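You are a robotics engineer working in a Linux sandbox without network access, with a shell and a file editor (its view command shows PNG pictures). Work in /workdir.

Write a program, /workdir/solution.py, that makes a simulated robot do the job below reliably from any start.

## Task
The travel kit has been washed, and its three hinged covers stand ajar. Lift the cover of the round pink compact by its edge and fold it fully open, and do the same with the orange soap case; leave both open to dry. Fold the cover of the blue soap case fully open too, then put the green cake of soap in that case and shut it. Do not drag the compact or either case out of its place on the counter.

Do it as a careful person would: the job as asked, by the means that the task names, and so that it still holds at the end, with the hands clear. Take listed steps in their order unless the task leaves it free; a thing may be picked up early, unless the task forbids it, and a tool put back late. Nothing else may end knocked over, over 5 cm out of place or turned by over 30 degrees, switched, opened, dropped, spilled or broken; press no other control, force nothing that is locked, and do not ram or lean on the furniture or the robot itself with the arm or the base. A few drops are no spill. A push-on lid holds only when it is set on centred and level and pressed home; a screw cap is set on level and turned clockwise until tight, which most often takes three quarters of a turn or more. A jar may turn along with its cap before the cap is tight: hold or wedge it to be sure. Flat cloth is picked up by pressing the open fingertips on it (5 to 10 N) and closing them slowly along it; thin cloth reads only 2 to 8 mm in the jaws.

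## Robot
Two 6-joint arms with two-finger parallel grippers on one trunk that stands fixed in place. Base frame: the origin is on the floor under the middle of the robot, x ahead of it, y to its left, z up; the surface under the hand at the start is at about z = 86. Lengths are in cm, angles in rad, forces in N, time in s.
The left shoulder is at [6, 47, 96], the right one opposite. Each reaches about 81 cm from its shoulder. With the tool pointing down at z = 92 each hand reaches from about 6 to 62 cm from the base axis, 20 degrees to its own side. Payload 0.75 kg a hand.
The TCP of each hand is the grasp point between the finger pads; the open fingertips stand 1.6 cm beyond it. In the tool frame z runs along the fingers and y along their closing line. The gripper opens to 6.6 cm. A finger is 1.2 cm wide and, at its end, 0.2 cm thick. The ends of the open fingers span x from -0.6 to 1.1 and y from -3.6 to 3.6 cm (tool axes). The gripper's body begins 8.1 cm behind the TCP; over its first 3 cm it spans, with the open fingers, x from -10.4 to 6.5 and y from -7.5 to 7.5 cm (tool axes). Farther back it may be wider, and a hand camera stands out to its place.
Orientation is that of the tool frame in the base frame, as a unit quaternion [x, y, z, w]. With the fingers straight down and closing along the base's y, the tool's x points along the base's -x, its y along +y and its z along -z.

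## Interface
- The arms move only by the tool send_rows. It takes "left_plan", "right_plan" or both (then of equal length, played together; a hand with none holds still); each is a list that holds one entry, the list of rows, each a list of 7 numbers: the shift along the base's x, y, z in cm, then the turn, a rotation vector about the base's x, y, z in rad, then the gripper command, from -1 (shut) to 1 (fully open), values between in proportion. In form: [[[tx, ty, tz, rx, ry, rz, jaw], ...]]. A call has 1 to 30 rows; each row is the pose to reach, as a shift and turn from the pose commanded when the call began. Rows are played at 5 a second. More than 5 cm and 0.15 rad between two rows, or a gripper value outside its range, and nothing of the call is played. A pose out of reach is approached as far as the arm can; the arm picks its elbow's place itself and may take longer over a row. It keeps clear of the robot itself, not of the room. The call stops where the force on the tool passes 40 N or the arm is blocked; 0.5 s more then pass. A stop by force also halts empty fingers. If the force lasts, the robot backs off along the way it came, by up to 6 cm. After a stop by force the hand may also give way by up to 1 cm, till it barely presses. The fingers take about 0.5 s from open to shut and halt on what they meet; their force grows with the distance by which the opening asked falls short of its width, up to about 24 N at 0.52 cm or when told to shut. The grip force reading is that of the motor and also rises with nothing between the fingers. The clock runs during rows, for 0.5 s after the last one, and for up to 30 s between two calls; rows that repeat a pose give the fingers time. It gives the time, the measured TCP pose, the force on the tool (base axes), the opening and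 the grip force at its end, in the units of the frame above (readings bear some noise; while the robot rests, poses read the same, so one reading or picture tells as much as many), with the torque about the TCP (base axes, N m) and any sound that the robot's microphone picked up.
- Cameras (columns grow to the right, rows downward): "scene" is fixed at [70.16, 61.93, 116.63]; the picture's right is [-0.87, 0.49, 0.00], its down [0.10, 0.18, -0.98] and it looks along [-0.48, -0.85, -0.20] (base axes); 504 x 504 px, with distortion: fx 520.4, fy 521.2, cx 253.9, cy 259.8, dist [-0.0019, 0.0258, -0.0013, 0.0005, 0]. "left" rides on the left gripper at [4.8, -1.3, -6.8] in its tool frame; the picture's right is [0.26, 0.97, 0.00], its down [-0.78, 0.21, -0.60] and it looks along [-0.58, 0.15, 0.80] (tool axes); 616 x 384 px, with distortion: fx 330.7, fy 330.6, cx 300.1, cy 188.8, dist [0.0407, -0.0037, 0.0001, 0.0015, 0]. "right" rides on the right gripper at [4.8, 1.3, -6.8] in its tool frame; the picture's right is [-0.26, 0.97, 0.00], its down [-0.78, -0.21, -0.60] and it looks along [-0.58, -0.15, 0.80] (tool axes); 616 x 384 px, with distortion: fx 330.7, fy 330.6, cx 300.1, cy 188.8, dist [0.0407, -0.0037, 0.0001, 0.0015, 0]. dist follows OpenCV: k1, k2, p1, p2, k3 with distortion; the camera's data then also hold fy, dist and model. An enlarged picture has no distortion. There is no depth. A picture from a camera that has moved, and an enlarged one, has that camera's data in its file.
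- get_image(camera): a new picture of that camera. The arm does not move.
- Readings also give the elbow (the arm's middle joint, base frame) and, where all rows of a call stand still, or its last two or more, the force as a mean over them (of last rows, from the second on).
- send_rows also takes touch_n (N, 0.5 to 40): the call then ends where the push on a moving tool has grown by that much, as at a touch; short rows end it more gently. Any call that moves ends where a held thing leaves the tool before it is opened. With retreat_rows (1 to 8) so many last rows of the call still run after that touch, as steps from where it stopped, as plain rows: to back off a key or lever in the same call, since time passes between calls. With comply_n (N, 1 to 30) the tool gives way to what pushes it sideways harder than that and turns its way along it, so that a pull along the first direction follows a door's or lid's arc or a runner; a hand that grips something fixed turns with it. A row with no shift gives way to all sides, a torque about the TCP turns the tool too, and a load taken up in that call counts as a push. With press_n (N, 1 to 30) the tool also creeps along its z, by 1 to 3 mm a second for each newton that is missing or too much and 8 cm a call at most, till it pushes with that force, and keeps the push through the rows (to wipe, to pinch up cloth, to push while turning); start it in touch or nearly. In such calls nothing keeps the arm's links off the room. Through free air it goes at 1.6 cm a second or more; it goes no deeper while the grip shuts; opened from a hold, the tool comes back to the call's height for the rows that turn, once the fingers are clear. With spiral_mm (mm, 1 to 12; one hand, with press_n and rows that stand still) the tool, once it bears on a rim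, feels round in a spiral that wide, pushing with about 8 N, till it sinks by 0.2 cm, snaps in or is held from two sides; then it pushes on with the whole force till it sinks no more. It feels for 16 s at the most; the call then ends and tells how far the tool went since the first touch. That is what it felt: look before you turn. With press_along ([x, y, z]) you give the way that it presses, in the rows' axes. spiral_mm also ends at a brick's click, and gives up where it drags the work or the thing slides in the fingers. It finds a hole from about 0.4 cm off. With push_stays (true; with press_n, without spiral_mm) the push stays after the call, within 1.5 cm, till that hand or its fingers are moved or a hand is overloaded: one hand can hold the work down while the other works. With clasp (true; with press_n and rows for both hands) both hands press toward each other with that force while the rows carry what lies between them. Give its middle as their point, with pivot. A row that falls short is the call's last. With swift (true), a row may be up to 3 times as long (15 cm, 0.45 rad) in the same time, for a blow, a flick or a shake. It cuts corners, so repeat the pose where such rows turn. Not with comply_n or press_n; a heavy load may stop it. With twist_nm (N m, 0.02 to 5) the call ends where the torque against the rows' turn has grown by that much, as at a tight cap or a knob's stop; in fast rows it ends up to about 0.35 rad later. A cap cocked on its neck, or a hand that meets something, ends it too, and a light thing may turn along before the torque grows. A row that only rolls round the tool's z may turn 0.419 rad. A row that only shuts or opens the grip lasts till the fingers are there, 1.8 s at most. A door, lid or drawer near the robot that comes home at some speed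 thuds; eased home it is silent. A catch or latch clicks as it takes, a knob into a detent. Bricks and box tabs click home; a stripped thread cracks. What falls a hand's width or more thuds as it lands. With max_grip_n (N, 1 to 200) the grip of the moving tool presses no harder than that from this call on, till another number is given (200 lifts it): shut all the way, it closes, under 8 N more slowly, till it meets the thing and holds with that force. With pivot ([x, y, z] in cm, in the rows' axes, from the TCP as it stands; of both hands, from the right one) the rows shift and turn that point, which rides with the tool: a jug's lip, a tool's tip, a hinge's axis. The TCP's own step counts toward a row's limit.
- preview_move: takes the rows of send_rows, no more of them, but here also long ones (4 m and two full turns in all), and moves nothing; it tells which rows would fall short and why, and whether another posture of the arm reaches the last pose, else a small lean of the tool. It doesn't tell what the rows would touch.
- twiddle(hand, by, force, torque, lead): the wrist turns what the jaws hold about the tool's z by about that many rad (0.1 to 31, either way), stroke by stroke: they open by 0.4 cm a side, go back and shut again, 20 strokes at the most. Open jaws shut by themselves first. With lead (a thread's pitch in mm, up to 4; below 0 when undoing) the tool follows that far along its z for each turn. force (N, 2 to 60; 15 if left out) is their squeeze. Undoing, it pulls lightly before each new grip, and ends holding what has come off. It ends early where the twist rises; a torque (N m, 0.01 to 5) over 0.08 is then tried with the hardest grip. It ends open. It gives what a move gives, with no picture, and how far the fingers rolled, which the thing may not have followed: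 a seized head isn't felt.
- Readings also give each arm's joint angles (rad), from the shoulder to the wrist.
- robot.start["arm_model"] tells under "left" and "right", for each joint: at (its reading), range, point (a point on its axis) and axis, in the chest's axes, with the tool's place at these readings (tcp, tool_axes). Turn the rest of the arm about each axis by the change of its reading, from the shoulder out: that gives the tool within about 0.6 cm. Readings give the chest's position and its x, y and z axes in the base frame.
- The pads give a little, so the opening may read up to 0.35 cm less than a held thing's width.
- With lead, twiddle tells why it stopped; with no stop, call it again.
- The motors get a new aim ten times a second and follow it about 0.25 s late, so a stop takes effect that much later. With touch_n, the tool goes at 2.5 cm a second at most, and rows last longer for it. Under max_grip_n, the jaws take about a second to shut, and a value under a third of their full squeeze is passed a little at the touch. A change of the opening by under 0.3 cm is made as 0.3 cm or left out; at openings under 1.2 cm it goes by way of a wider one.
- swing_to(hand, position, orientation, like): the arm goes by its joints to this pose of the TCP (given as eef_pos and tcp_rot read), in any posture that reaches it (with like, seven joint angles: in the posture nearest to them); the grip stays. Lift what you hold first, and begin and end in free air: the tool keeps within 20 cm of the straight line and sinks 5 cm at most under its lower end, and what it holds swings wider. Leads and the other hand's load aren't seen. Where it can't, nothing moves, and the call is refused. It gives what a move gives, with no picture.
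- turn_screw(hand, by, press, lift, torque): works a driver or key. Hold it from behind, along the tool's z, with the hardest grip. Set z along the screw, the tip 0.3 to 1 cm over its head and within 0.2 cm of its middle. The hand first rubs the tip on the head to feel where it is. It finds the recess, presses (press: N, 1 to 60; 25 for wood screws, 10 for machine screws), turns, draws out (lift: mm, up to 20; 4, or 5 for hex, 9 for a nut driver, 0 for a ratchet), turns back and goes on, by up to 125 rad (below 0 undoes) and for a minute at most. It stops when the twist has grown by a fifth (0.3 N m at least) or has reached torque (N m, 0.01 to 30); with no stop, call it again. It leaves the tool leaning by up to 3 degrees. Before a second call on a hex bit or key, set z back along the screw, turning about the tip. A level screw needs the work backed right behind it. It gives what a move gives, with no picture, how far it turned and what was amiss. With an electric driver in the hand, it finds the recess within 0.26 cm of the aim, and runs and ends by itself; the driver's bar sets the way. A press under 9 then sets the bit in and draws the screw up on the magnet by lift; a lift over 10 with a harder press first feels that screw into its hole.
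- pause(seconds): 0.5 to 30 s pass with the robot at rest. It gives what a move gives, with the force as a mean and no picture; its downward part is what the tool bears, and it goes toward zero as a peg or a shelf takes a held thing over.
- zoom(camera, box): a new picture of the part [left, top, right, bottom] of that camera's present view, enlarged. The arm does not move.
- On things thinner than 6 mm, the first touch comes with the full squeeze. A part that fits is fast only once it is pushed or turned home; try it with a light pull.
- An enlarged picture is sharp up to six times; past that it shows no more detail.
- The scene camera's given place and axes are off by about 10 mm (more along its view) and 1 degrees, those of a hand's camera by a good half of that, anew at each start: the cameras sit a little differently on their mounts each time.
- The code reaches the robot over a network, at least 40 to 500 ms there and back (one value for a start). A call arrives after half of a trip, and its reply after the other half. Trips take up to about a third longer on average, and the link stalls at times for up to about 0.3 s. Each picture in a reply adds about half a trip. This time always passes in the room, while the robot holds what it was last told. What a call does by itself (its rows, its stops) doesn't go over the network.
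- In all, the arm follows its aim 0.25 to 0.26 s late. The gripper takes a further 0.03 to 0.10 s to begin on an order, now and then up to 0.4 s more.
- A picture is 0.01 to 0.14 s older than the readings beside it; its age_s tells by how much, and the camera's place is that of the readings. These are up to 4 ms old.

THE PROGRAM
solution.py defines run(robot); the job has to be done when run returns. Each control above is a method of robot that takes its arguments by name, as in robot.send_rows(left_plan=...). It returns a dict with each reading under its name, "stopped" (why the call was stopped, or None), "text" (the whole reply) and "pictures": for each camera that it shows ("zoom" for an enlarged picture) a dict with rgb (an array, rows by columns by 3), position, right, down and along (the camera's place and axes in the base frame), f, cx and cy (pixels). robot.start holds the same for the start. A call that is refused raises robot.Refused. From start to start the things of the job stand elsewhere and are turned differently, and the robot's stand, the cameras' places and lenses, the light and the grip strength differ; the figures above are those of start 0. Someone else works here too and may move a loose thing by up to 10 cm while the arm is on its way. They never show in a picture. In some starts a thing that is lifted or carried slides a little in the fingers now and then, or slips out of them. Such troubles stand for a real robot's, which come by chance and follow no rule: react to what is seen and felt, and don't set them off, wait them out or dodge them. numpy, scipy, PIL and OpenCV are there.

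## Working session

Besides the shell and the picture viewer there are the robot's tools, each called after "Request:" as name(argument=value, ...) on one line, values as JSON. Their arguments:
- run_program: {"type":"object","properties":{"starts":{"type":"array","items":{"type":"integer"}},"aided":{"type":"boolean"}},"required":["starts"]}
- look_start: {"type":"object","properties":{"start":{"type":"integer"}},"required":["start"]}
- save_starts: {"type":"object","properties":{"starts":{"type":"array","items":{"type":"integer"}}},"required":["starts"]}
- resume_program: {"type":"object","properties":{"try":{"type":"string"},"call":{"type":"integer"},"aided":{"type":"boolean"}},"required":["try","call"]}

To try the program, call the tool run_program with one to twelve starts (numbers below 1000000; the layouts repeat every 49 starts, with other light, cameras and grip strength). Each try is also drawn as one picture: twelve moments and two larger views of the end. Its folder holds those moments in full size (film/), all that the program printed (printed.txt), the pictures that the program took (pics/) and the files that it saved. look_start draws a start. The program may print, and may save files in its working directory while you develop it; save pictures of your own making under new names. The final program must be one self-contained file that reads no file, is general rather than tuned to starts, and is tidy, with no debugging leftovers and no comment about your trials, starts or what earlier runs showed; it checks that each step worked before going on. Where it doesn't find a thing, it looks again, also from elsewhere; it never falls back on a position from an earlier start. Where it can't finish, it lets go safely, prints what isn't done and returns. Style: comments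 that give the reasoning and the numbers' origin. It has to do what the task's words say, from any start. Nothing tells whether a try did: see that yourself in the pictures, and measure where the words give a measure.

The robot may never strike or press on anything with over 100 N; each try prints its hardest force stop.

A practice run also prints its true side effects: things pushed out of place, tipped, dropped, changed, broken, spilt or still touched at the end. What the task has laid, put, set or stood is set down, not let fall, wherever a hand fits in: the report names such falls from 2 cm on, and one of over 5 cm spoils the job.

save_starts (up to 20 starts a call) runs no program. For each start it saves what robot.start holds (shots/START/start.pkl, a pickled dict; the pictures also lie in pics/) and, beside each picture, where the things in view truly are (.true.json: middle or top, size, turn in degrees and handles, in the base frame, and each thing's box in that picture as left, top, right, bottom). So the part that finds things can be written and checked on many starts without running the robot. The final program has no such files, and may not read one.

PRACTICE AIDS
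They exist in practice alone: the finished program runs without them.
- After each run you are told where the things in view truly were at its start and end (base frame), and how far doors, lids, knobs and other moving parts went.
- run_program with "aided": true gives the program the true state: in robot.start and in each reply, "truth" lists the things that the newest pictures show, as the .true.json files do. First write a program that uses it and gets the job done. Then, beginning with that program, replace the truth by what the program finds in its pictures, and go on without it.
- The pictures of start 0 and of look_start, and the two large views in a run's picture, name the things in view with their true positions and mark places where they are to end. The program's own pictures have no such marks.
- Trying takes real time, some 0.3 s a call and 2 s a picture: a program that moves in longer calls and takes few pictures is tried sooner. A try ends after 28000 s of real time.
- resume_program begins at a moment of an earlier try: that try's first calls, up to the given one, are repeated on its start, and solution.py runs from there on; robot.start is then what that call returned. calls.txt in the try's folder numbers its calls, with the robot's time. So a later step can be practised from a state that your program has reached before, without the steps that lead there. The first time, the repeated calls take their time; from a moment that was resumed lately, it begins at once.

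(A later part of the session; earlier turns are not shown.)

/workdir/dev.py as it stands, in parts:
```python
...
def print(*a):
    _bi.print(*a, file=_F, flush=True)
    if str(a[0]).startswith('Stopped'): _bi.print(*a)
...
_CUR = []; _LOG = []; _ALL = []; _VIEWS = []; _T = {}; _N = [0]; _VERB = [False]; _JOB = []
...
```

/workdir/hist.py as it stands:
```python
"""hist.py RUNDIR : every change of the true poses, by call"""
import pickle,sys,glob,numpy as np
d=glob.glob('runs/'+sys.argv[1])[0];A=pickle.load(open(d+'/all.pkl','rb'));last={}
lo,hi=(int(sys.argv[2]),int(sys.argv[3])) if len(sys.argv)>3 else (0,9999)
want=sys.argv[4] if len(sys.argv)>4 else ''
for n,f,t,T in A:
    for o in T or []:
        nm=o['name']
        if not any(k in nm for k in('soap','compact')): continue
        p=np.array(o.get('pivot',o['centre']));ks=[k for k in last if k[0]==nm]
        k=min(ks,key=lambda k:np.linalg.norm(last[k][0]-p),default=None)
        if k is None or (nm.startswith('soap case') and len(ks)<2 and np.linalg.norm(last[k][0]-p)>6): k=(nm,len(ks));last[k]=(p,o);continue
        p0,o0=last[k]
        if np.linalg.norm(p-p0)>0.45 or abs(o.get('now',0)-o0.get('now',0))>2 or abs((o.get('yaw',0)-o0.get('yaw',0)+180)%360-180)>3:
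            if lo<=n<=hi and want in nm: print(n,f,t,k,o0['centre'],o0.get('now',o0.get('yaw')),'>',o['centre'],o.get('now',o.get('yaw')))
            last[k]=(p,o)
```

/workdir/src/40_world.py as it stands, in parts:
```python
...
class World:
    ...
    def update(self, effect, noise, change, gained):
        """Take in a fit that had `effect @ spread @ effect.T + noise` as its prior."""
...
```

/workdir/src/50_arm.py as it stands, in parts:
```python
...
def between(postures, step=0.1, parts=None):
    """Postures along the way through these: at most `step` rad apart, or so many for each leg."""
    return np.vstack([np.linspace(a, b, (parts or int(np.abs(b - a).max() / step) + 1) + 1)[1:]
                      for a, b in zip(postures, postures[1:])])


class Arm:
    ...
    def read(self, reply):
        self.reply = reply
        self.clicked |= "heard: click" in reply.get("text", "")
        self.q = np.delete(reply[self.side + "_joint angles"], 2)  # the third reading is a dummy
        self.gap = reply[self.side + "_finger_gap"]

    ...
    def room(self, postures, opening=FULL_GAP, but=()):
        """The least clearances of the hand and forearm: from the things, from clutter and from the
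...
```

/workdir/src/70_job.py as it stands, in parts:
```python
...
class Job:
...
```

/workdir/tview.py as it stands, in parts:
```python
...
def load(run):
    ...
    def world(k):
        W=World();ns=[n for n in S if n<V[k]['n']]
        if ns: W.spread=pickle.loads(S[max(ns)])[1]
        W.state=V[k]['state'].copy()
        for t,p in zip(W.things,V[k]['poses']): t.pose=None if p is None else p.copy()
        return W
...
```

Request:
run_program(starts=[147,148,169,170,171,172,173,174,177,178], aided=true)

```text
start 147: the program ran to its end; ended at 465 s after 218 calls; force stops 0; side effects: none; picture: runs/037_start147/film.png
truly, at the start (base frame, cm): compact lid middle [47.8, -25.0, 90.0], turned to 50.0 degrees (shut 0.0, open 125.0); soap case lid middle [57.1, -5.5, 91.5], turned to 29.8 degrees (shut 0.0, open 130.0); soap case lid middle [37.0, 8.0, 91.5], turned to 29.8 degrees (shut 0.0, open 130.0); cake of soap middle [37.7, -12.3, 87.3], turned 107.0 degrees; soap case middle [56.8, -6.1, 87.6], turned -30.0 degrees; soap case middle [36.3, 8.0, 87.6], turned -90.0 degrees; powder compact middle [46.3, -25.0, 86.5], turned -90.0 degrees; measuring jug middle [56.2, -50.0, 93.2], turned -60.0 degrees; dosing cup middle [66.2, -34.0, 89.0], turned 0.0 degrees; press stud middle [56.6, 16.5, 86.7], turned -96.0 degrees; press stud middle [56.5, 19.2, 86.7], turned -100.0 degrees; press stud middle [59.1, 16.6, 86.7], turned -91.0 degrees; press stud middle [56.8, 21.8, 86.7], turned -88.0 degrees; stud tray middle [58.9, 18.0, 86.7], turned -90.0 degrees; press stud middle [59.1, 19.4, 86.7], turned -100.0 degrees; press stud middle [59.2, 21.9, 86.7], turned -99.0 degrees
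truly, at the end (base frame, cm): compact lid middle [52.1, -24.8, 89.8], turned to 125.0 degrees (shut 0.0, open 125.0); soap case lid middle [57.4, -2.4, 89.8], turned to 0.0 degrees (shut 0.0, open 130.0); soap case lid middle [42.0, 8.1, 91.6], turned to 130.0 degrees (shut 0.0, open 130.0); cake of soap middle [57.7, -1.8, 87.7], turned 121.0 degrees; soap case middle [57.5, -2.4, 87.6], turned -58.0 degrees; measuring jug middle [56.2, -50.0, 93.2], turned -60.0 degrees; powder compact middle [46.3, -24.9, 86.5], turned -89.0 degrees; folded glasses middle [53.2, -72.0, 88.1], turned -85.0 degrees
truly, parts that move: compact lid turns from 0 (shut) to 125 (open) degrees: 50 at the start, 49.9 to 125 on the way, 125 at the end; soap case lid turns from 0 (shut) to 130 (open) degrees: 29.8 at the start, 29.8 to 61.5 on the way, 61.5 at the end; soap case lid turns from 0 (shut) to 130 (open) degrees: 29.8 at the start, 29.8 to 29.8 on the way, 29.8 at the end; platform top drawer slides from 0 (shut) to 346 (open) mm: 0 at the start, 0 to 0 on the way, 0 at the end; platform third drawer slides from 0 (shut) to 346 (open) mm: 0 at the start, 0 to 0 on the way, 0 at the end; soap case lid turns from 0 (shut) to 130 (open) degrees: 29.8 at the start, 29.8 to 130 on the way, 130 at the end; soap case lid turns from 0 (shut) to 130 (open) degrees: 51 at the start, 51 to 62.3 on the way, 62.3 at the end; press lever turns from 0 (shut) to 38 (open) degrees: -0 at the start, -0 to -0 on the way, -0 at the end

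start 148: the program ran to its end; ended at 444 s after 194 calls; force stops 0; side effects: none; picture: runs/037_start148/film.png
truly, at the start (base frame, cm): compact lid middle [54.0, -15.0, 90.0], turned to 50.0 degrees (shut 0.0, open 125.0); soap case lid middle [56.9, 3.4, 91.5], turned to 29.8 degrees (shut 0.0, open 130.0); soap case lid middle [43.2, 18.0, 91.5], turned to 29.8 degrees (shut 0.0, open 130.0); cake of soap middle [40.5, -13.4, 87.3], turned 13.0 degrees; soap case middle [56.5, 4.0, 87.6], turned -142.0 degrees; soap case middle [42.5, 18.0, 87.6], turned -90.0 degrees; folded glasses middle [59.4, -62.0, 88.1], turned -85.0 degrees; silver bangle middle [60.4, -78.0, 86.6], turned 0.0 degrees; press stud middle [51.6, 26.5, 86.7], turned -96.0 degrees; press stud middle [51.5, 29.2, 86.7], turned -100.0 degrees; press stud middle [54.1, 26.6, 86.7], turned -91.0 degrees; stud tray middle [53.9, 28.0, 86.7], turned -90.0 degrees; press stud middle [51.8, 31.8, 86.7], turned -88.0 degrees; press stud middle [54.1, 29.4, 86.7], turned -100.0 degrees; cleaner start button middle [67.3, -85.0, 88.6], slid to -0.0 (shut 0.0, open 0.3); soaking bowl middle [56.9, -100.0, 90.0], turned -90.0 degrees
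truly, at the end (base frame, cm): compact lid middle [58.2, -14.6, 89.9], turned to 123.2 degrees (shut 0.0, open 125.0); soap case lid middle [56.2, 4.0, 89.8], turned to -0.0 degrees (shut 0.0, open 130.0); soap case lid middle [48.2, 18.0, 91.6], turned to 130.0 degrees (shut 0.0, open 130.0); cake of soap middle [56.0, 3.7, 87.7], turned 40.0 degrees; soap case middle [56.2, 3.9, 87.6], turned -138.0 degrees; thread spool middle [50.9, 49.0, 88.6], turned 0.0 degrees; thimble middle [48.9, 55.0, 87.1], turned 0.0 degrees; tailor chalk middle [49.9, 40.9, 86.3], turned 20.0 degrees; press stud middle [51.8, 31.8, 86.7], turned -88.0 degrees; thread spool middle [58.9, 50.0, 88.6], turned 0.0 degrees; press stud middle [51.5, 29.2, 86.7], turned -100.0 degrees; measuring jug middle [62.4, -40.0, 93.2], turned -60.0 degrees; press stud middle [54.2, 31.9, 86.7], turned -99.0 degrees; leather tab middle [51.9, 65.0, 86.2], turned -86.0 degrees; bobbin middle [58.9, 43.0, 86.6], turned 0.0 degrees; press stud middle [51.6, 26.5, 86.7], turned -96.0 degrees
truly, parts that move: compact lid turns from 0 (shut) to 125 (open) degrees: 50 at the start, 49.9 to 123.2 on the way, 123.2 at the end; soap case lid turns from 0 (shut) to 130 (open) degrees: 29.8 at the start, 29.8 to 29.8 on the way, 29.8 at the end; soap case lid turns from 0 (shut) to 130 (open) degrees: 29.8 at the start, 29.8 to 29.8 on the way, 29.8 at the end; cleaner start button slides from 0 (shut) to 3 (open) mm: -0 at the start, -0 to -0 on the way, -0 at the end; press lever turns from 0 (shut) to 38 (open) degrees: -0 at the start, -0 to -0 on the way, -0 at the end; platform top drawer slides from 0 (shut) to 346 (open) mm: 0 at the start, 0 to 0 on the way, 0 at the end; peg jaw turns from 0 (shut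) to 22 (open) degrees: -0 at the start, -0 to -0 on the way, -0 at the end; soap case lid turns from 0 (shut) to 130 (open) degrees: 29.8 at the start, 29.8 to 29.8 on the way, 29.8 at the end

start 169: the program ran to its end; ended at 467 s after 215 calls; force stops 0; side effects: none; picture: runs/037_start169/film.png
truly, at the start (base frame, cm): compact lid middle [49.7, 0.0, 90.0], turned to 50.0 degrees (shut 0.0, open 125.0); soap case lid middle [57.4, 11.8, 91.5], turned to 29.8 degrees (shut 0.0, open 130.0); soap case lid middle [38.9, 33.0, 91.5], turned to 29.8 degrees (shut 0.0, open 130.0); cake of soap middle [45.1, 8.5, 87.3], turned 0.0 degrees; soap case middle [58.1, 11.9, 87.6], turned 98.0 degrees; soap case middle [38.2, 33.0, 87.6], turned -90.0 degrees; press stud middle [51.6, 41.5, 86.7], turned -96.0 degrees; press stud middle [51.5, 44.2, 86.7], turned -100.0 degrees; press stud middle [54.1, 41.6, 86.7], turned -91.0 degrees; stud tray middle [53.9, 43.0, 86.7], turned -90.0 degrees; press stud middle [51.8, 46.8, 86.7], turned -88.0 degrees; press stud middle [54.1, 44.4, 86.7], turned -100.0 degrees; powder compact middle [48.2, 0.0, 86.5], turned -90.0 degrees; press lever middle [67.7, 34.0, 114.3], turned to -0.0 degrees (shut 0.0, open 38.0); press stud middle [54.2, 46.9, 86.7], turned -99.0 degrees; tailor chalk middle [49.9, 55.9, 86.3], turned 20.0 degrees
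truly, at the end (base frame, cm): compact lid middle [53.9, 0.5, 89.8], turned to 125.0 degrees (shut 0.0, open 125.0); soap case lid middle [57.7, 12.5, 89.8], turned to -0.0 degrees (shut 0.0, open 130.0); soap case lid middle [43.8, 33.0, 91.6], turned to 130.0 degrees (shut 0.0, open 130.0); cake of soap middle [57.9, 12.7, 87.7], turned -83.0 degrees; soap case middle [57.6, 12.5, 87.6], turned 97.0 degrees; soap case middle [37.8, 33.0, 87.6], turned -90.0 degrees; press stud middle [51.5, 44.2, 86.7], turned -100.0 degrees; press stud middle [51.8, 46.8, 86.7], turned -88.0 degrees; tailor chalk middle [49.9, 55.9, 86.3], turned 20.0 degrees; press stud middle [51.6, 41.5, 86.7], turned -96.0 degrees; folded glasses middle [55.1, -47.0, 88.1], turned -85.0 degrees; press stud middle [54.2, 46.9, 86.7], turned -99.0 degrees; press stud middle [54.1, 44.4, 86.7], turned -100.0 degrees; stud tray middle [53.9, 43.0, 86.7], turned -90.0 degrees; thread spool middle [50.9, 64.0, 88.6], turned 0.0 degrees; press stud middle [54.1, 41.6, 86.7], turned -91.0 degrees
truly, parts that move: compact lid turns from 0 (shut) to 125 (open) degrees: 50 at the start, 49.9 to 125 on the way, 125 at the end; soap case lid turns from 0 (shut) to 130 (open) degrees: 29.8 at the start, 29.8 to 29.8 on the way, 29.8 at the end; soap case lid turns from 0 (shut) to 130 (open) degrees: 29.8 at the start, 29.8 to 130 on the way, 130 at the end; press lever turns from 0 (shut) to 38 (open) degrees: -0 at the start, -0 to -0 on the way, -0 at the end; platform top drawer slides from 0 (shut) to 346 (open) mm: 0 at the start, 0 to 0 on the way, 0 at the end; peg jaw turns from 0 (shut) to 22 (open) degrees: -0 at the start, -0 to -0 on the way, -0 at the end; peg jaw turns from 0 (shut) to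 22 (open) degrees: -0 at the start, -0 to -0 on the way, -0 at the end; peg jaw turns from 0 (shut) to 22 (open) degrees: -0 at the start, -0 to -0 on the way, -0 at the end

start 170: the program ran to its end; ended at 480 s after 208 calls; force stops 0; side effects: none; picture: runs/037_start170/film.png
truly, at the start (base frame, cm): compact lid middle [46.5, -16.8, 90.0], turned to 50.0 degrees (shut 0.0, open 125.0); soap case lid middle [43.3, 2.5, 91.5], turned to 29.8 degrees (shut 0.0, open 130.0); soap case lid middle [35.7, 16.2, 91.5], turned to 29.8 degrees (shut 0.0, open 130.0); cake of soap middle [22.2, -6.3, 87.3], turned -88.0 degrees; soap case middle [42.7, 2.2, 87.6], turned -61.0 degrees; soap case middle [35.0, 16.2, 87.6], turned -90.0 degrees; powder compact middle [45.0, -16.8, 86.5], turned -90.0 degrees; press stud middle [51.6, 21.5, 86.7], turned -96.0 degrees; press stud middle [51.5, 24.2, 86.7], turned -100.0 degrees; press stud middle [51.8, 26.8, 86.7], turned -88.0 degrees; press stud middle [54.1, 21.6, 86.7], turned -91.0 degrees; stud tray middle [53.9, 23.0, 86.7], turned -90.0 degrees; press stud middle [54.1, 24.4, 86.7], turned -100.0 degrees; press stud middle [54.2, 26.9, 86.7], turned -99.0 degrees; tailor chalk middle [49.9, 35.9, 86.3], turned 20.0 degrees; bobbin middle [58.9, 38.0, 86.6], turned 0.0 degrees
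truly, at the end (base frame, cm): compact lid middle [50.8, -16.3, 89.8], turned to 125.0 degrees (shut 0.0, open 125.0); soap case lid middle [43.0, 2.2, 89.8], turned to -0.0 degrees (shut 0.0, open 130.0); soap case lid middle [40.8, 16.3, 91.6], turned to 130.0 degrees (shut 0.0, open 130.0); cake of soap middle [42.9, 2.5, 87.7], turned -58.0 degrees; soap case middle [43.0, 2.2, 87.6], turned -62.0 degrees; measuring jug middle [54.9, -41.9, 93.2], turned -60.0 degrees; folded glasses middle [51.9, -63.8, 88.1], turned -85.0 degrees; soap case middle [34.8, 16.3, 87.6], turned -90.0 degrees; press stud middle [51.5, 24.2, 86.7], turned -100.0 degrees; press stud middle [54.1, 24.4, 86.7], turned -100.0 degrees; press stud middle [51.6, 21.5, 86.7], turned -96.0 degrees; powder compact middle [45.0, -16.7, 86.5], turned -86.0 degrees
truly, parts that move: compact lid turns from 0 (shut) to 125 (open) degrees: 50 at the start, 49.9 to 125 on the way, 125 at the end; soap case lid turns from 0 (shut) to 130 (open) degrees: 29.8 at the start, 29.8 to 70.1 on the way, 70.1 at the end; soap case lid turns from 0 (shut) to 130 (open) degrees: 29.8 at the start, 29.8 to 60.3 on the way, 60.3 at the end; peg jaw turns from 0 (shut) to 22 (open) degrees: -0 at the start, -0 to -0 on the way, -0 at the end; peg jaw turns from 0 (shut) to 22 (open) degrees: -0 at the start, -0 to -0 on the way, -0 at the end; press ram slides from 0 (shut) to 38 (open) mm: 0 at the start, 0 to 0 on the way, 0 at the end; soap case lid turns from 0 (shut) to 130 (open) degrees: 29.8 at the start, 29.8 to 29.8 on the way, 29.8 at the end; soap case lid turns from 0 (shut) to 130 (open) degrees: 29.8 at the start, 29.8 to 53.2 on the way, 53.2 at the end

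start 171: the program ran to its end; ended at 435 s after 193 calls; force stops 0; side effects: none; picture: runs/037_start171/film.png
truly, at the start (base frame, cm): compact lid middle [43.0, -15.0, 90.0], turned to 50.0 degrees (shut 0.0, open 125.0); soap case lid middle [45.0, 3.3, 91.5], turned to 29.8 degrees (shut 0.0, open 130.0); soap case lid middle [32.2, 18.0, 91.5], turned to 29.8 degrees (shut 0.0, open 130.0); cake of soap middle [23.9, -9.4, 87.3], turned 84.0 degrees; soap case middle [44.7, 3.9, 87.6], turned -156.0 degrees; soap case middle [31.5, 18.0, 87.6], turned -90.0 degrees; folded glasses middle [48.4, -62.0, 88.1], turned -85.0 degrees; silver bangle middle [49.4, -78.0, 86.6], turned 0.0 degrees; press stud middle [51.6, 26.5, 86.7], turned -96.0 degrees; press stud middle [51.5, 29.2, 86.7], turned -100.0 degrees; press stud middle [54.1, 26.6, 86.7], turned -91.0 degrees; press stud middle [51.8, 31.8, 86.7], turned -88.0 degrees; stud tray middle [53.9, 28.0, 86.7], turned -90.0 degrees; press stud middle [54.1, 29.4, 86.7], turned -100.0 degrees; press stud middle [54.2, 31.9, 86.7], turned -99.0 degrees; tailor chalk middle [49.9, 40.9, 86.3], turned 20.0 degrees
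truly, at the end (base frame, cm): compact lid middle [47.2, -14.7, 89.8], turned to 125.0 degrees (shut 0.0, open 125.0); soap case lid middle [44.5, 3.4, 89.8], turned to -0.0 degrees (shut 0.0, open 130.0); soap case lid middle [37.4, 17.8, 91.6], turned to 130.0 degrees (shut 0.0, open 130.0); cake of soap middle [44.5, 3.4, 87.7], turned 25.0 degrees; soap case middle [44.5, 3.4, 87.6], turned -154.0 degrees; measuring jug middle [51.3, -40.0, 93.2], turned -60.0 degrees; folded glasses middle [48.4, -62.0, 88.1], turned -85.0 degrees; tailor chalk middle [49.9, 40.9, 86.3], turned 20.0 degrees; press stud middle [51.8, 31.8, 86.7], turned -88.0 degrees; soap case middle [31.4, 17.9, 87.6], turned -91.0 degrees; press stud middle [51.5, 29.2, 86.7], turned -100.0 degrees; press stud middle [54.2, 31.9, 86.7], turned -99.0 degrees; press stud middle [51.6, 26.5, 86.7], turned -96.0 degrees; press stud middle [54.1, 29.4, 86.7], turned -100.0 degrees; stud tray middle [53.9, 28.0, 86.7], turned -90.0 degrees; press stud middle [54.1, 26.6, 86.7], turned -91.0 degrees
truly, parts that move: compact lid turns from 0 (shut) to 125 (open) degrees: 50 at the start, 49.9 to 125 on the way, 125 at the end; soap case lid turns from 0 (shut) to 130 (open) degrees: 29.8 at the start, 29.8 to 63.9 on the way, 63.9 at the end; soap case lid turns from 0 (shut) to 130 (open) degrees: 29.8 at the start, 29.8 to 29.8 on the way, 29.8 at the end; cleaner start button slides from 0 (shut) to 3 (open) mm: -0 at the start, -0 to -0 on the way, -0 at the end; platform top drawer slides from 0 (shut) to 346 (open) mm: 0 at the start, 0 to 0 on the way, 0 at the end; soap case lid turns from 0 (shut) to 130 (open) degrees: 29.8 at the start, 29.8 to 29.8 on the way, 29.8 at the end; soap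 case lid turns from 0 (shut) to 130 (open) degrees: 50.3 at the start, 50.3 to 60.8 on the way, 60.8 at the end; soap case lid turns from 0 (shut) to 130 (open) degrees: 60.8 at the start, 60.8 to 60.8 on the way, 60.8 at the end

start 172: the program ran to its end; ended at 386 s after 186 calls; force stops 0; side effects: none; picture: runs/037_start172/film.png
truly, at the start (base frame, cm): compact lid middle [46.5, -14.0, 90.0], turned to 50.0 degrees (shut 0.0, open 125.0); soap case lid middle [56.1, 0.8, 91.5], turned to 29.8 degrees (shut 0.0, open 130.0); soap case lid middle [35.7, 19.0, 91.5], turned to 29.8 degrees (shut 0.0, open 130.0); cake of soap middle [38.4, -1.1, 87.3], turned 120.0 degrees; soap case middle [56.4, 1.4, 87.6], turned 153.0 degrees; soap case middle [35.0, 19.0, 87.6], turned -90.0 degrees; folded glasses middle [51.9, -61.0, 88.1], turned -85.0 degrees; silver bangle middle [52.9, -77.0, 86.6], turned 0.0 degrees; powder compact middle [45.0, -14.0, 86.5], turned -90.0 degrees; soaking bowl middle [56.9, -95.0, 90.0], turned -90.0 degrees; cleaner start button middle [67.3, -80.0, 88.6], slid to -0.0 (shut 0.0, open 0.3); measuring jug middle [54.9, -39.1, 93.2], turned -60.0 degrees; stud tray middle [53.9, 33.0, 86.7], turned -90.0 degrees; press lever middle [67.7, 24.0, 114.3], turned to -0.0 degrees (shut 0.0, open 38.0); ultrasonic cleaner middle [75.4, -73.0, 91.7], turned -90.0 degrees
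truly, at the end (base frame, cm): compact lid middle [50.7, -13.6, 89.8], turned to 125.0 degrees (shut 0.0, open 125.0); soap case lid middle [55.4, 0.3, 89.8], turned to -0.0 degrees (shut 0.0, open 130.0); soap case lid middle [40.7, 19.2, 91.6], turned to 130.0 degrees (shut 0.0, open 130.0); cake of soap middle [55.4, -0.2, 87.7], turned 155.0 degrees; soap case middle [55.4, 0.3, 87.6], turned 156.0 degrees; thread spool middle [50.9, 54.0, 88.6], turned 0.0 degrees; measuring jug middle [54.9, -39.1, 93.2], turned -60.0 degrees; thimble middle [48.9, 60.0, 87.1], turned 0.0 degrees; folded glasses middle [51.9, -61.0, 88.1], turned -85.0 degrees; soap case middle [34.6, 19.2, 87.6], turned -90.0 degrees; stud tray middle [53.9, 33.0, 86.7], turned -90.0 degrees; thread spool middle [58.9, 55.0, 88.6], turned 0.0 degrees; bobbin middle [58.9, 48.0, 86.6], turned 0.0 degrees; leather tab middle [51.9, 70.0, 86.2], turned -86.0 degrees
truly, parts that move: compact lid turns from 0 (shut) to 125 (open) degrees: 50 at the start, 49.9 to 125 on the way, 125 at the end; soap case lid turns from 0 (shut) to 130 (open) degrees: 29.8 at the start, 29.8 to 29.8 on the way, 29.8 at the end; soap case lid turns from 0 (shut) to 130 (open) degrees: 29.8 at the start, 29.8 to 29.8 on the way, 29.8 at the end; cleaner start button slides from 0 (shut) to 3 (open) mm: -0 at the start, -0 to -0 on the way, -0 at the end; press lever turns from 0 (shut) to 38 (open) degrees: -0 at the start, -0 to -0 on the way, -0 at the end; platform top drawer slides from 0 (shut) to 346 (open) mm: 0 at the start, 0 to 0 on the way, 0 at the end; peg jaw turns from 0 (shut) to 22 (open) degrees: -0 at the start, -0 to -0 on the way, -0 at the end; soap case lid turns from 0 (shut) to 130 (open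) degrees: 50.4 at the start, 50.4 to 50.4 on the way, 50.4 at the end

start 173: the program ran to its end; ended at 534 s after 232 calls; force stops 0; side effects: none; picture: runs/037_start173/film.png
truly, at the start (base frame, cm): compact lid middle [50.4, -15.0, 90.0], turned to 50.0 degrees (shut 0.0, open 125.0); soap case lid middle [60.4, 2.4, 91.5], turned to 29.8 degrees (shut 0.0, open 130.0); soap case lid middle [39.6, 18.0, 91.5], turned to 29.8 degrees (shut 0.0, open 130.0); cake of soap middle [39.9, -10.8, 87.3], turned -2.0 degrees; soap case middle [60.5, 3.1, 87.6], turned 172.0 degrees; soap case middle [38.9, 18.0, 87.6], turned -90.0 degrees; folded glasses middle [55.8, -62.0, 88.1], turned -85.0 degrees; silver bangle middle [56.8, -78.0, 86.6], turned 0.0 degrees; press stud middle [51.6, 26.5, 86.7], turned -96.0 degrees; press stud middle [51.5, 29.2, 86.7], turned -100.0 degrees; press stud middle [54.1, 26.6, 86.7], turned -91.0 degrees; stud tray middle [53.9, 28.0, 86.7], turned -90.0 degrees; press stud middle [51.8, 31.8, 86.7], turned -88.0 degrees; press stud middle [54.1, 29.4, 86.7], turned -100.0 degrees; press stud middle [54.2, 31.9, 86.7], turned -99.0 degrees; cleaner start button middle [67.3, -85.0, 88.6], slid to -0.0 (shut 0.0, open 0.3)
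truly, at the end (base frame, cm): compact lid middle [54.7, -14.7, 89.8], turned to 125.0 degrees (shut 0.0, open 125.0); soap case lid middle [60.5, 2.6, 89.8], turned to -0.0 degrees (shut 0.0, open 130.0); soap case lid middle [44.8, 18.1, 91.6], turned to 130.0 degrees (shut 0.0, open 130.0); cake of soap middle [60.4, 2.3, 87.7], turned 180.0 degrees; soap case middle [60.5, 2.6, 87.6], turned 174.0 degrees; measuring jug middle [58.8, -40.0, 93.2], turned -60.0 degrees; press stud middle [51.8, 31.8, 86.7], turned -88.0 degrees; press stud middle [51.5, 29.2, 86.7], turned -100.0 degrees; folded glasses middle [55.8, -62.0, 88.1], turned -85.0 degrees; press stud middle [54.2, 31.9, 86.7], turned -99.0 degrees; soap case middle [38.8, 18.1, 87.6], turned -90.0 degrees; press stud middle [51.6, 26.5, 86.7], turned -96.0 degrees; press stud middle [54.1, 29.4, 86.7], turned -100.0 degrees; stud tray middle [53.9, 28.0, 86.7], turned -90.0 degrees; press stud middle [54.1, 26.6, 86.7], turned -91.0 degrees
truly, parts that move: compact lid turns from 0 (shut) to 125 (open) degrees: 50 at the start, 49.9 to 125 on the way, 125 at the end; soap case lid turns from 0 (shut) to 130 (open) degrees: 29.8 at the start, 29.8 to 29.8 on the way, 29.8 at the end; soap case lid turns from 0 (shut) to 130 (open) degrees: 29.8 at the start, 29.8 to 29.8 on the way, 29.8 at the end; cleaner start button slides from 0 (shut) to 3 (open) mm: -0 at the start, -0 to -0 on the way, -0 at the end; press lever turns from 0 (shut) to 38 (open) degrees: -0 at the start, -0 to -0 on the way, -0 at the end; platform top drawer slides from 0 (shut) to 346 (open) mm: 0 at the start, 0 to 0 on the way, 0 at the end; peg jaw turns from 0 (shut) to 22 (open) degrees: -0 at the start, -0 to -0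 on the way, -0 at the end; peg jaw turns from 0 (shut) to 22 (open) degrees: -0 at the start, -0 to -0 on the way, -0 at the end

start 174: the program ran to its end; ended at 485 s after 199 calls; force stops 0; side effects: none; picture: runs/037_start174/film.png
truly, at the start (base frame, cm): compact lid middle [46.5, -3.7, 90.0], turned to 50.0 degrees (shut 0.0, open 125.0); soap case lid middle [38.0, 12.2, 91.5], turned to 29.8 degrees (shut 0.0, open 130.0); soap case lid middle [35.7, 29.3, 91.5], turned to 29.8 degrees (shut 0.0, open 130.0); cake of soap middle [23.1, 5.6, 87.3], turned -177.0 degrees; soap case middle [37.8, 11.5, 87.6], turned -15.0 degrees; powder compact middle [45.0, -3.7, 86.5], turned -90.0 degrees; soap case middle [35.0, 29.3, 87.6], turned -90.0 degrees; press stud middle [51.5, 29.2, 86.7], turned -100.0 degrees; press stud middle [51.6, 26.5, 86.7], turned -96.0 degrees; press stud middle [51.8, 31.8, 86.7], turned -88.0 degrees; press stud middle [54.1, 29.4, 86.7], turned -100.0 degrees; press stud middle [54.1, 26.6, 86.7], turned -91.0 degrees; tailor chalk middle [49.9, 40.9, 86.3], turned 20.0 degrees; stud tray middle [53.9, 28.0, 86.7], turned -90.0 degrees; press stud middle [54.2, 31.9, 86.7], turned -99.0 degrees; measuring jug middle [54.9, -28.8, 93.2], turned -60.0 degrees
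truly, at the end (base frame, cm): compact lid middle [50.6, -3.2, 89.8], turned to 125.0 degrees (shut 0.0, open 125.0); soap case lid middle [37.9, 11.5, 89.8], turned to -0.0 degrees (shut 0.0, open 130.0); soap case lid middle [41.1, 29.5, 91.6], turned to 130.0 degrees (shut 0.0, open 130.0); cake of soap middle [38.1, 11.8, 87.7], turned 165.0 degrees; soap case middle [38.0, 11.6, 87.6], turned -15.0 degrees; soap case middle [35.1, 29.5, 87.6], turned -89.0 degrees; folded glasses middle [51.9, -50.7, 88.1], turned -85.0 degrees; tailor chalk middle [49.9, 40.9, 86.3], turned 20.0 degrees; measuring jug middle [54.9, -28.8, 93.2], turned -60.0 degrees; press stud middle [51.5, 29.2, 86.7], turned -100.0 degrees; press stud middle [51.6, 26.5, 86.7], turned -96.0 degrees; press stud middle [54.1, 29.4, 86.7], turned -100.0 degrees; silver bangle middle [52.9, -66.7, 86.6], turned 0.0 degrees; stud tray middle [53.9, 28.0, 86.7], turned -90.0 degrees; press stud middle [54.1, 26.6, 86.7], turned -91.0 degrees
truly, parts that move: compact lid turns from 0 (shut) to 125 (open) degrees: 50 at the start, 49.9 to 125 on the way, 125 at the end; soap case lid turns from 0 (shut) to 130 (open) degrees: 29.8 at the start, 29.8 to 29.8 on the way, 29.8 at the end; soap case lid turns from 0 (shut) to 130 (open) degrees: 29.8 at the start, 29.8 to 29.8 on the way, 29.8 at the end; peg jaw turns from 0 (shut) to 22 (open) degrees: -0 at the start, -0 to -0 on the way, -0 at the end; press lever turns from 0 (shut) to 38 (open) degrees: -0 at the start, -0 to -0 on the way, -0 at the end; soap case lid turns from 0 (shut) to 130 (open) degrees: 29.8 at the start, 29.8 to 60.1 on the way, 60 at the end; soap case lid turns from 0 (shut) to 130 (open) degrees: 29.8 at the start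, 29.8 to 29.8 on the way, 29.8 at the end; soap case lid turns from 0 (shut) to 130 (open) degrees: 29.8 at the start, 29.8 to 29.8 on the way, 29.8 at the end

start 177: the program ran to its end; ended at 445 s after 210 calls; force stops 0; side effects: none; picture: runs/037_start177/film.png
truly, at the start (base frame, cm): compact lid middle [35.3, -25.0, 90.0], turned to 50.0 degrees (shut 0.0, open 125.0); soap case lid middle [37.8, -1.3, 91.5], turned to 29.8 degrees (shut 0.0, open 130.0); soap case lid middle [24.5, 8.0, 91.5], turned to 29.8 degrees (shut 0.0, open 130.0); cake of soap middle [25.1, -8.1, 87.3], turned -103.0 degrees; soap case middle [37.4, -0.7, 87.6], turned -149.0 degrees; soap case middle [23.8, 8.0, 87.6], turned -90.0 degrees; powder compact middle [33.8, -25.0, 86.5], turned -90.0 degrees; press stud middle [51.6, 16.5, 86.7], turned -96.0 degrees; press stud middle [51.5, 19.2, 86.7], turned -100.0 degrees; dosing cup middle [53.7, -34.0, 89.0], turned 0.0 degrees; press stud middle [54.1, 16.6, 86.7], turned -91.0 degrees; press stud middle [51.8, 21.8, 86.7], turned -88.0 degrees; stud tray middle [53.9, 18.0, 86.7], turned -90.0 degrees; press stud middle [54.1, 19.4, 86.7], turned -100.0 degrees; press stud middle [54.2, 21.9, 86.7], turned -99.0 degrees; measuring jug middle [43.7, -50.0, 93.2], turned -60.0 degrees
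truly, at the end (base frame, cm): compact lid middle [39.6, -25.1, 89.8], turned to 125.0 degrees (shut 0.0, open 125.0); soap case lid middle [37.0, -1.2, 89.8], turned to -0.0 degrees (shut 0.0, open 130.0); soap case lid middle [29.8, 8.0, 91.6], turned to 130.0 degrees (shut 0.0, open 130.0); cake of soap middle [37.2, -1.4, 87.7], turned -147.0 degrees; soap case middle [37.0, -1.2, 87.6], turned -146.0 degrees; measuring jug middle [43.7, -50.0, 93.2], turned -60.0 degrees; powder compact middle [33.9, -25.0, 86.5], turned -91.0 degrees; folded glasses middle [40.7, -72.0, 88.1], turned -85.0 degrees; dosing cup middle [53.7, -34.0, 89.0], turned 0.0 degrees
truly, parts that move: compact lid turns from 0 (shut) to 125 (open) degrees: 50 at the start, 49.9 to 125 on the way, 125 at the end; soap case lid turns from 0 (shut) to 130 (open) degrees: 29.8 at the start, 29.8 to 29.8 on the way, 29.8 at the end; soap case lid turns from 0 (shut) to 130 (open) degrees: 29.8 at the start, 29.8 to 130 on the way, 130 at the end; platform top drawer slides from 0 (shut) to 346 (open) mm: 0 at the start, 0 to 0 on the way, 0 at the end; soap case lid turns from 0 (shut) to 130 (open) degrees: 49.4 at the start, 49.4 to 49.4 on the way, 49.4 at the end; soap case lid turns from 0 (shut) to 130 (open) degrees: 57.3 at the start, 57.3 to 60.8 on the way, 60.8 at the end; soap case lid turns from 0 (shut) to 130 (open) degrees: 65.3 at the start, 65.3 to 65.3 on the way, 65.3 at the end; soap case lid turns from 0 (shut) to 130 (open) degrees: 85.4 at the start, 85.4 to 130 on the way, 130 at the end

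start 178: the program ran to its end; ended at 409 s after 197 calls; force stops 0; side effects: none; picture: runs/037_start178/film.png
truly, at the start (base frame, cm): compact lid middle [46.5, -4.8, 90.0], turned to 50.0 degrees (shut 0.0, open 125.0); soap case lid middle [52.1, 10.8, 91.5], turned to 29.8 degrees (shut 0.0, open 130.0); soap case lid middle [35.7, 28.2, 91.5], turned to 29.8 degrees (shut 0.0, open 130.0); cake of soap middle [33.0, 7.1, 87.3], turned -73.0 degrees; soap case middle [51.9, 10.1, 87.6], turned -20.0 degrees; soap case middle [35.0, 28.2, 87.6], turned -90.0 degrees; silver bangle middle [52.9, -67.8, 86.6], turned 0.0 degrees; folded glasses middle [51.9, -51.8, 88.1], turned -85.0 degrees; press stud middle [51.6, 26.5, 86.7], turned -96.0 degrees; press stud middle [51.5, 29.2, 86.7], turned -100.0 degrees; press stud middle [51.8, 31.8, 86.7], turned -88.0 degrees; press stud middle [54.1, 26.6, 86.7], turned -91.0 degrees; stud tray middle [53.9, 28.0, 86.7], turned -90.0 degrees; press stud middle [54.1, 29.4, 86.7], turned -100.0 degrees; press stud middle [54.2, 31.9, 86.7], turned -99.0 degrees; tailor chalk middle [49.9, 40.9, 86.3], turned 20.0 degrees
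truly, at the end (base frame, cm): compact lid middle [50.7, -4.2, 89.8], turned to 125.0 degrees (shut 0.0, open 125.0); soap case lid middle [51.8, 9.9, 89.8], turned to -0.0 degrees (shut 0.0, open 130.0); soap case lid middle [40.8, 28.4, 91.6], turned to 130.0 degrees (shut 0.0, open 130.0); cake of soap middle [51.9, 10.1, 87.7], turned -22.0 degrees; soap case middle [51.9, 9.9, 87.6], turned -21.0 degrees; soap case middle [34.7, 28.4, 87.6], turned -90.0 degrees; folded glasses middle [51.9, -51.8, 88.1], turned -85.0 degrees; tailor chalk middle [49.9, 40.9, 86.3], turned 20.0 degrees; measuring jug middle [54.9, -29.8, 93.2], turned -60.0 degrees; press stud middle [51.8, 31.8, 86.7], turned -88.0 degrees; press stud middle [54.2, 31.9, 86.7], turned -99.0 degrees; silver bangle middle [52.9, -67.8, 86.6], turned 0.0 degrees; stud tray middle [53.9, 28.0, 86.7], turned -90.0 degrees
truly, parts that move: compact lid turns from 0 (shut) to 125 (open) degrees: 50 at the start, 49.9 to 125 on the way, 125 at the end; soap case lid turns from 0 (shut) to 130 (open) degrees: 29.8 at the start, 29.8 to 29.8 on the way, 29.8 at the end; soap case lid turns from 0 (shut) to 130 (open) degrees: 29.8 at the start, 29.8 to 29.8 on the way, 29.8 at the end; cleaner start button slides from 0 (shut) to 3 (open) mm: -0 at the start, -0 to -0 on the way, -0 at the end; dispenser lever turns from 0 (shut) to 25 (open) degrees: -0 at the start, -0 to -0 on the way, -0 at the end; press lever turns from 0 (shut) to 38 (open) degrees: -0 at the start, -0 to -0 on the way, -0 at the end; platform top drawer slides from 0 (shut) to 346 (open) mm: 0 at the start, 0 to 0 on the way, 0 at the end; peg jaw turns from 0 (shut) to 22 (open) degrees: -0 at the start, -0 to -0 on the way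, -0 at the end
```

```bash
cd /workdir; python3 sm.py 037 -b
```

```text
037_start147 10 plans
   # blue l -1 0 6.6 72 LOST1 el1
   # blue l -1 0 6.6 72 LOST1 el1
   # blue l -1 0 6.6 76 LOST1
037_start148 8 plans
037_start169 9 plans
   # soap l 0.55 direct LOST1 el1
037_start170 9 plans
   # soap l 0.16 direct LOST1 el1
037_start171 8 plans
037_start172 8 plans
   # soap l 0.75 direct STOP1 <blocked stopped in row 5 (left hand): the held thing left the tool; th> <soap in case True>
037_start173 9 plans
037_start174 8 plans
037_start177 9 plans
   # soap r 0.24 direct LOST1 el1
037_start178 8 plans
```

```bash
cd /workdir && cat devrun.py; sed -n '/plan blue case left \[-1/,$p' runs/037_start147/dev.log | cut -c1-200 | head -40
```

```text
_run = run; _init = Job.__init__
def _i(s, r): _init(s, r); _JOB.append(s)
Job.__init__ = _i
def run(robot):
    try: _run(_Robot(robot))
    finally: _save()
plan blue case left [-1.    0.    6.6  72.    0.86  0.03  2.91  4.44]
 #155 view 28 blue case q 0.72 seen 0.82 est [ 57.11  -6.17 -29.92 129.23] chg [-0.16  0.06 -0.07] true [56.9, -5.7, 87.6, -29.0, 0, 130.0]
 #157 entry 29 blue case LOST est [ 57.11  -6.17 -29.92 129.23] chg  true [57.3, -3.6, 88.0, -46.0, 7, 130.0]
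 #159 view 30 blue case LOST est [ 57.11  -6.17 -29.92 129.23] chg  true [57.1, -3.8, 87.6, -46.0, 0, 130.0]
 #159 view 30 blue case q 0.76 seen 0.80 est [ 57.28  -4.34 -46.36 129.27] chg [ 0.    0.06 -0.04] true [57.1, -3.8, 87.6, -46.0, 0, 130.0]
plan blue case left [-1.    0.    6.6  72.    0.85  0.04  3.03  2.8 ]
 #161 view 31 blue case q 0.75 seen 0.88 est [ 57.27  -4.31 -46.39 129.3 ] chg [-0.02  0.06 -0.  ] true [57.1, -3.8, 87.6, -46.0, 0, 130.0]
 #163 entry 32 blue case LOST est [ 57.27  -4.31 -46.39 129.3 ] chg  true [57.6, -2.3, 88.0, -58.0, 6, 130.0]
 #165 view 33 blue case LOST est [ 57.27  -4.31 -46.39 129.3 ] chg  true [57.5, -2.4, 87.6, -58.0, 0, 129.9]
 #167 view 34 blue case q 0.78 seen 1.00 est [ 57.69  -2.81 -58.43 128.51] chg [-0.01  0.11 -0.02] true [57.5, -2.4, 87.6, -58.0, 0, 129.9]
 #169 view 35 blue case q 0.85 seen 1.00 est [ 57.7   -2.83 -58.68 129.21] chg [-0.02 -0.09 -0.05] true [57.5, -2.4, 87.6, -58.0, 0, 129.9]
 #172 view 36 blue case q 0.73 seen 0.95 est [ 57.69  -2.82 -58.88 129.83] chg [-0.09  0.03 -0.02] true [57.5, -2.4, 87.6, -58.0, 0, 129.9]
plan blue case left [-1.    0.    6.6  76.    0.97  0.05  2.39  3.04]
 #175 view 37 blue case LOST est [ 57.69  -2.82 -58.88 129.83] chg  true [57.5, -2.4, 87.6, -58.0, 0, 129.9]
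 #175 view 37 blue case q 0.67 seen 1.00 est [ 57.69  -2.92 -58.49 128.32] chg [-0.01  0.01 -0.05] true [57.5, -2.4, 87.6, -58.0, 0, 129.9]
 #177 entry 38 blue case q 0.64 seen 0.17 est [ 57.68  -2.85 -58.25 129.51] chg [0.02 0.   0.14] true [57.5, -2.4, 87.6, -58.0, 0, 129.9]
 #185 view 39 blue case q 0.75 seen 1.00 est [ 57.66  -2.97 -58.    54.74] chg [-0.01  0.   -0.09] true [57.4, -2.4, 87.6, -58.0, 0, 53.8]
plan blue case right [-1.    0.    0.   62.    0.98  0.11  1.8   6.74]
 #190 view 40 blue case q 0.85 seen 1.00 est [ 57.66  -2.94 -58.12  54.48] chg [-0.01  0.06 -0.03] true [57.4, -2.4, 87.6, -58.0, 0, 53.8]
 #193 entry 41 blue case LOST est [ 57.66  -2.94 -58.12  54.48] chg  true [57.4, -2.4, 87.6, -58.0, 0, 53.8]
 #196 view 42 blue case q 0.85 seen 1.00 est [ 57.66  -2.92 -58.31  54.28] chg [ 0.01  0.02 -0.03] true [57.4, -2.4, 87.6, -58.0, 0, 53.8]
 #199 entry 43 blue case LOST est [ 57.66  -2.92 -58.31  54.28] chg  true [57.4, -2.4, 87.6, -58.0, 0, 53.8]
  #203 ['heard: click', 'click']
 #208 view 44 blue case q 0.93 seen 1.00 est [ 57.68  -2.89 -58.54   1.1 ] chg [-0.   -0.   -0.06] true [57.5, -2.4, 87.6, -58.0, 0, 0.0]
 #211 view 45 pink compact q 0.77 seen 1.00 est [ 46.39 -25.33 -89.95 123.78] chg [-0.02  0.01  0.07] true [46.3, -24.9, 86.5, -89.0, 0, 125.0]
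 #216 view 46 orange case q 0.89 seen 0.90 est [ 36.23   7.82 -90.25 129.35] chg [-0.01  0.01  0.06] true [36.0, 8.1, 87.6, -90.0, 0, 130.0]
```

```bash
cd /workdir && cat >> dev.py <<'E'
_mc = Job.move_cover
def _mc2(s, th, g):
    _CUR[:] = [th]; _mc(s, th, g); _CUR[:] = []
Job.move_cover = _mc2
_ps = Job.move_soap
def _ps2(s, *a, **k): _CUR[:] = [s.world.soap, s.world.blue]; return _ps(s, *a, **k)
Job.move_soap = _ps2
_lo = Job.leave_open
def _lo2(s): _CUR[:] = []; _lo(s)
Job.leave_open = _lo2
E
cat tcontact.py; python3 hist.py runs/037_start147 153 166 2>&1 | cut -c1-170; python3 -c "
from PIL import Image
a=[Image.open('runs/037_start147/ov%d_blue.jpg'%k) for k in (28,29,31,32)]
m=Image.new('RGB',(1232,768))
for i,x in enumerate(a): m.paste(x,(616*(i%2),384*(i//2)))
m.save('v/a.png')"
```

```text
"""tcontact.py RUNDIR from to thing : modelled contacts along a stroke, using the true motion of the thing"""
import pickle,sys,glob,re
exec(''.join(open(f).read() for f in sorted(glob.glob('src/*.py'))))
np.set_printoptions(precision=2,suppress=True,linewidth=200)
d=glob.glob('runs/'+sys.argv[1]+'*')[0];a,b=int(sys.argv[2]),int(sys.argv[3]);k=int(sys.argv[4])
LOG,V=pickle.load(open(d+'/log.pkl','rb'));txt=open(d+'/dev.log').read().split('\n')
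W=World();th=W.things[k]
# state after the entry picture = that stored with the next view; else parse
ent=[l for l in txt if 'entry' in l and a<=int(l.split()[0][1:])<=b][-1];n0=int(ent.split()[0][1:])
nx=[v for v in V if v and v['n']>n0];v=nx[0] if nx else [v for v in V if v][-1]
W.state=v['state'].copy()
est=np.array([float(x) for x in re.search(r'est \[(.*?)\]',ent)[1].split()]);tr0=np.array(eval(ent.split('true')[1]))
backs=np.r_[np.arange(0,6,0.05)];FIN=finger_points(backs,21);B=np.tile(backs,42);S=np.repeat(np.linspace(0,1,21),2*len(backs))
for l in txt:
    if not l.startswith('#') or ' e[' not in l: continue
    n=int(l.split()[0][1:])
    if not n0<n<=b: continue
    e=[x for x in LOG if x[0]==n][0];gap=float(re.search(r'gap ([\d.-]+)',l)[1]);t=np.array([float(x) for x in re.sub(r'.* g\d+ ?','',l).split('|')[0].split()])
    pose=np.r_[est[:2]+t[:2]-tr0[:2],(est[2]+90+t[3]-tr0[3])*DEG,t[5]*DEG];o,h=th.frame(pose);p,R=W.tool_pose(e[1],e[4])
    F=[(f@R.T+p-o)@h for f in both_fingers(FIN,gap)];F.sort(key=lambda f:f[:,2].mean())
    dl=th.shape.base_distance(F[0]);du=from_cover(th.shape,F[1],pose[3]);i,j=dl.argmin(),du.argmin()
    print(n,'gap',gap,'a',t[5],'yaw',t[3]-tr0[3],'ez',re.search(r'e\[(.*?)\]',l)[1].split()[2],'| low %.2f'%dl[i],F[0][i],'b%.2f s%.1f'%(B[i],S[i]),'| up %.2f'%du[j],(F[1][j]-th.shape.hinge)@about_y(pose[3]),'b%.2f s%.1f'%(B[j],S[j]))
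Traceback (most recent call last):
  File "/workdir/hist.py", line 3, in <module>
    d=glob.glob('runs/'+sys.argv[1])[0];A=pickle.load(open(d+'/all.pkl','rb'));last={}
      ~~~~~~~~~~~~~~~~~~~~~~~~~~~~~~^^^
IndexError: list index out of range
```

View /workdir/v/a.png

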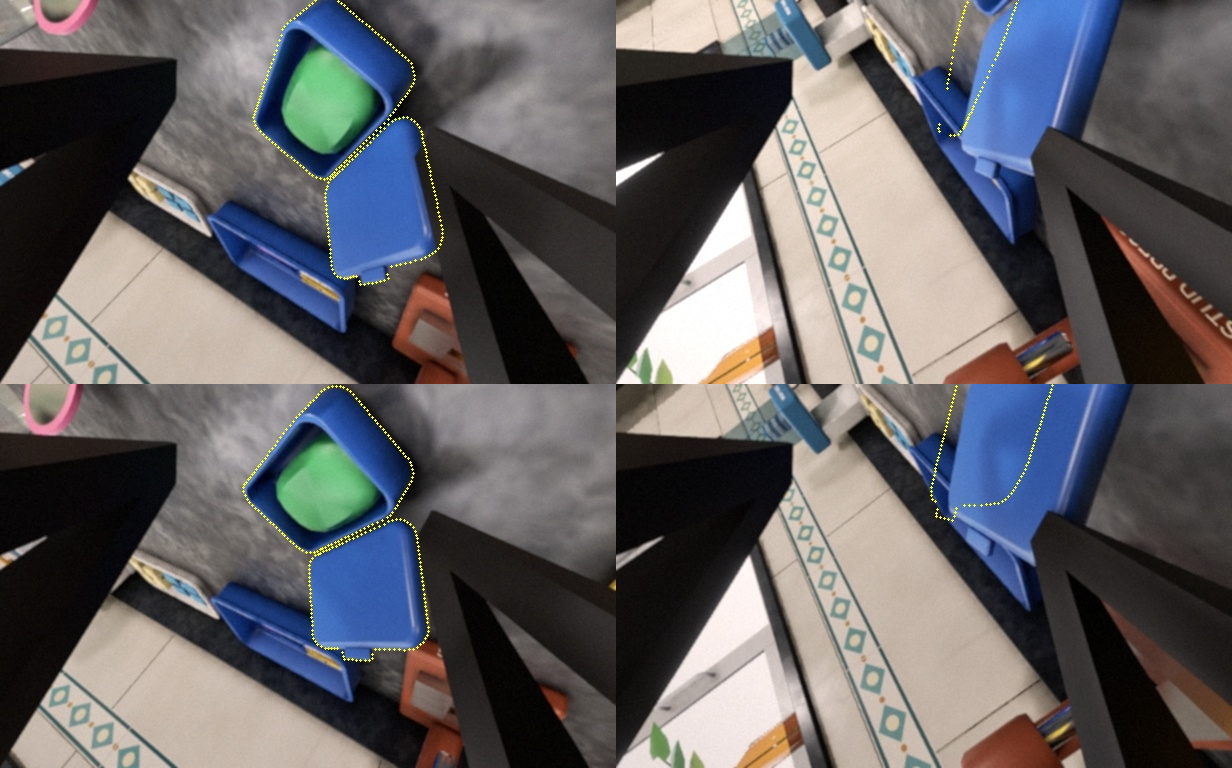

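```bash
cd /workdir && cat > troute.py <<'E'
"""troute.py RUN call : room along the recorded travel that ended at that call"""
import pickle,sys,glob
exec(''.join(open(f).read() for f in sorted(glob.glob('src/*.py'))))
np.set_printoptions(precision=2,suppress=True,linewidth=200)
d=glob.glob('runs/'+sys.argv[1])[0];n=int(sys.argv[2])
LOG,V=pickle.load(open(d+'/log.pkl','rb'));S=pickle.load(open(d+'/snap.pkl','rb'));k=max(x for x in S if x<n)
class R: start=pickle.load(open('shots/0/start.pkl','rb'))
J=Job(R);W=J.world;W.state,W.spread,poses,arms,w,_=pickle.loads(S[k])
for t,p in zip(W.things,poses): t.pose=p
for a,dd in zip(J.arms,arms): a.__dict__.update(dd)
e=[x for x in LOG if x[0]<=n][-1];arm=[a for a in J.arms if a.side==e[1]][0];goal=e[2]
print(k,e[0],arm.aim,goal)
for op in (0,6.6):
    print(op,np.array([arm.room([q],op)[0] for q in np.linspace(arm.aim,goal,21)]))
for share, lift in ((0, 0), (0.3, 0), (0.3, 0.2), (0.6, 0), (0.6, 0.3), (1, 0), (1, 0.3)):
    corners = [q + (share * (arm.parked - q) - [0, lift, 0, 0, 0, 0]) * [0, 1, 1, 0, 0, 0] for q in (arm.aim, goal)]
    print(share,lift,arm.room(between([arm.aim,*corners,goal],0.06),6.6),arm.room(between([arm.aim,*corners,goal],0.01),6.6))
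E
python3 troute.py 037_start147 156; python3 troute.py 037_start147 162
```

```text
155 156 [0.73 0.64 1.02 0.34 0.92 0.28] [ 0.51  0.67  1.33  1.67  0.63 -1.07]
0 [5.15 4.7  4.25 3.81 3.38 2.97 2.59 2.25 1.98 1.84 1.82 1.89 2.08 2.29 2.52 2.77 2.67 2.21 1.65 1.24 1.25]
6.6 [ 4.69  4.63  4.25  3.81  3.38  2.97  2.59  2.25  1.98  1.84  1.82  1.87  1.45  1.01  0.56  0.15 -0.2  -0.44  0.17  1.01  2.03]
0 0 [-0.34  5.09  5.92] [-0.46  5.09  5.92]
0.3 0 [2.03 0.77 5.92] [1.95 0.46 5.92]
0.3 0.2 [2.03 0.32 5.92] [1.95 0.02 5.92]
0.6 0 [2.03 0.46 5.92] [1.95 0.46 5.92]
0.6 0.3 [2.03 0.41 5.92] [1.95 0.06 5.92]
1 0 [2.03 0.56 5.92] [1.95 0.5  5.92]
1 0.3 [2.03 0.3  5.92] [1.95 0.27 5.92]
161 162 [0.71 0.58 1.14 0.35 0.86 0.15] [ 0.49  0.72  1.27  1.64  0.62 -1.14]
0 [4.76 4.32 3.87 3.44 3.05 2.73 2.5  2.35 2.31 2.32 2.39 2.54 2.71 2.92 3.15 3.4  3.22 2.63 2.03 1.34 0.74]
6.6 [ 4.79  4.32  3.87  3.44  3.05  2.73  2.5   2.35  2.31  2.32  2.39  2.54  2.38  1.84  1.29  0.75  0.23 -0.23 -0.54  0.25  1.13]
0 0 [-0.42  4.31  5.87] [-0.55  4.31  5.87]
0.3 0 [ 1.13 -0.26  5.87] [ 0.9  -0.38  5.87]
0.3 0.2 [ 1.13 -0.42  5.87] [ 0.9  -0.82  5.87]
0.6 0 [ 1.13 -0.26  5.87] [ 0.9  -0.38  5.87]
0.6 0.3 [ 1.13 -0.61  5.87] [ 0.9  -0.81  5.87]
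1 0 [ 1.13 -0.41  5.87] [ 0.9  -0.41  5.87]
1 0.3 [ 1.13 -0.43  5.87] [ 0.9  -0.63  5.87]
```

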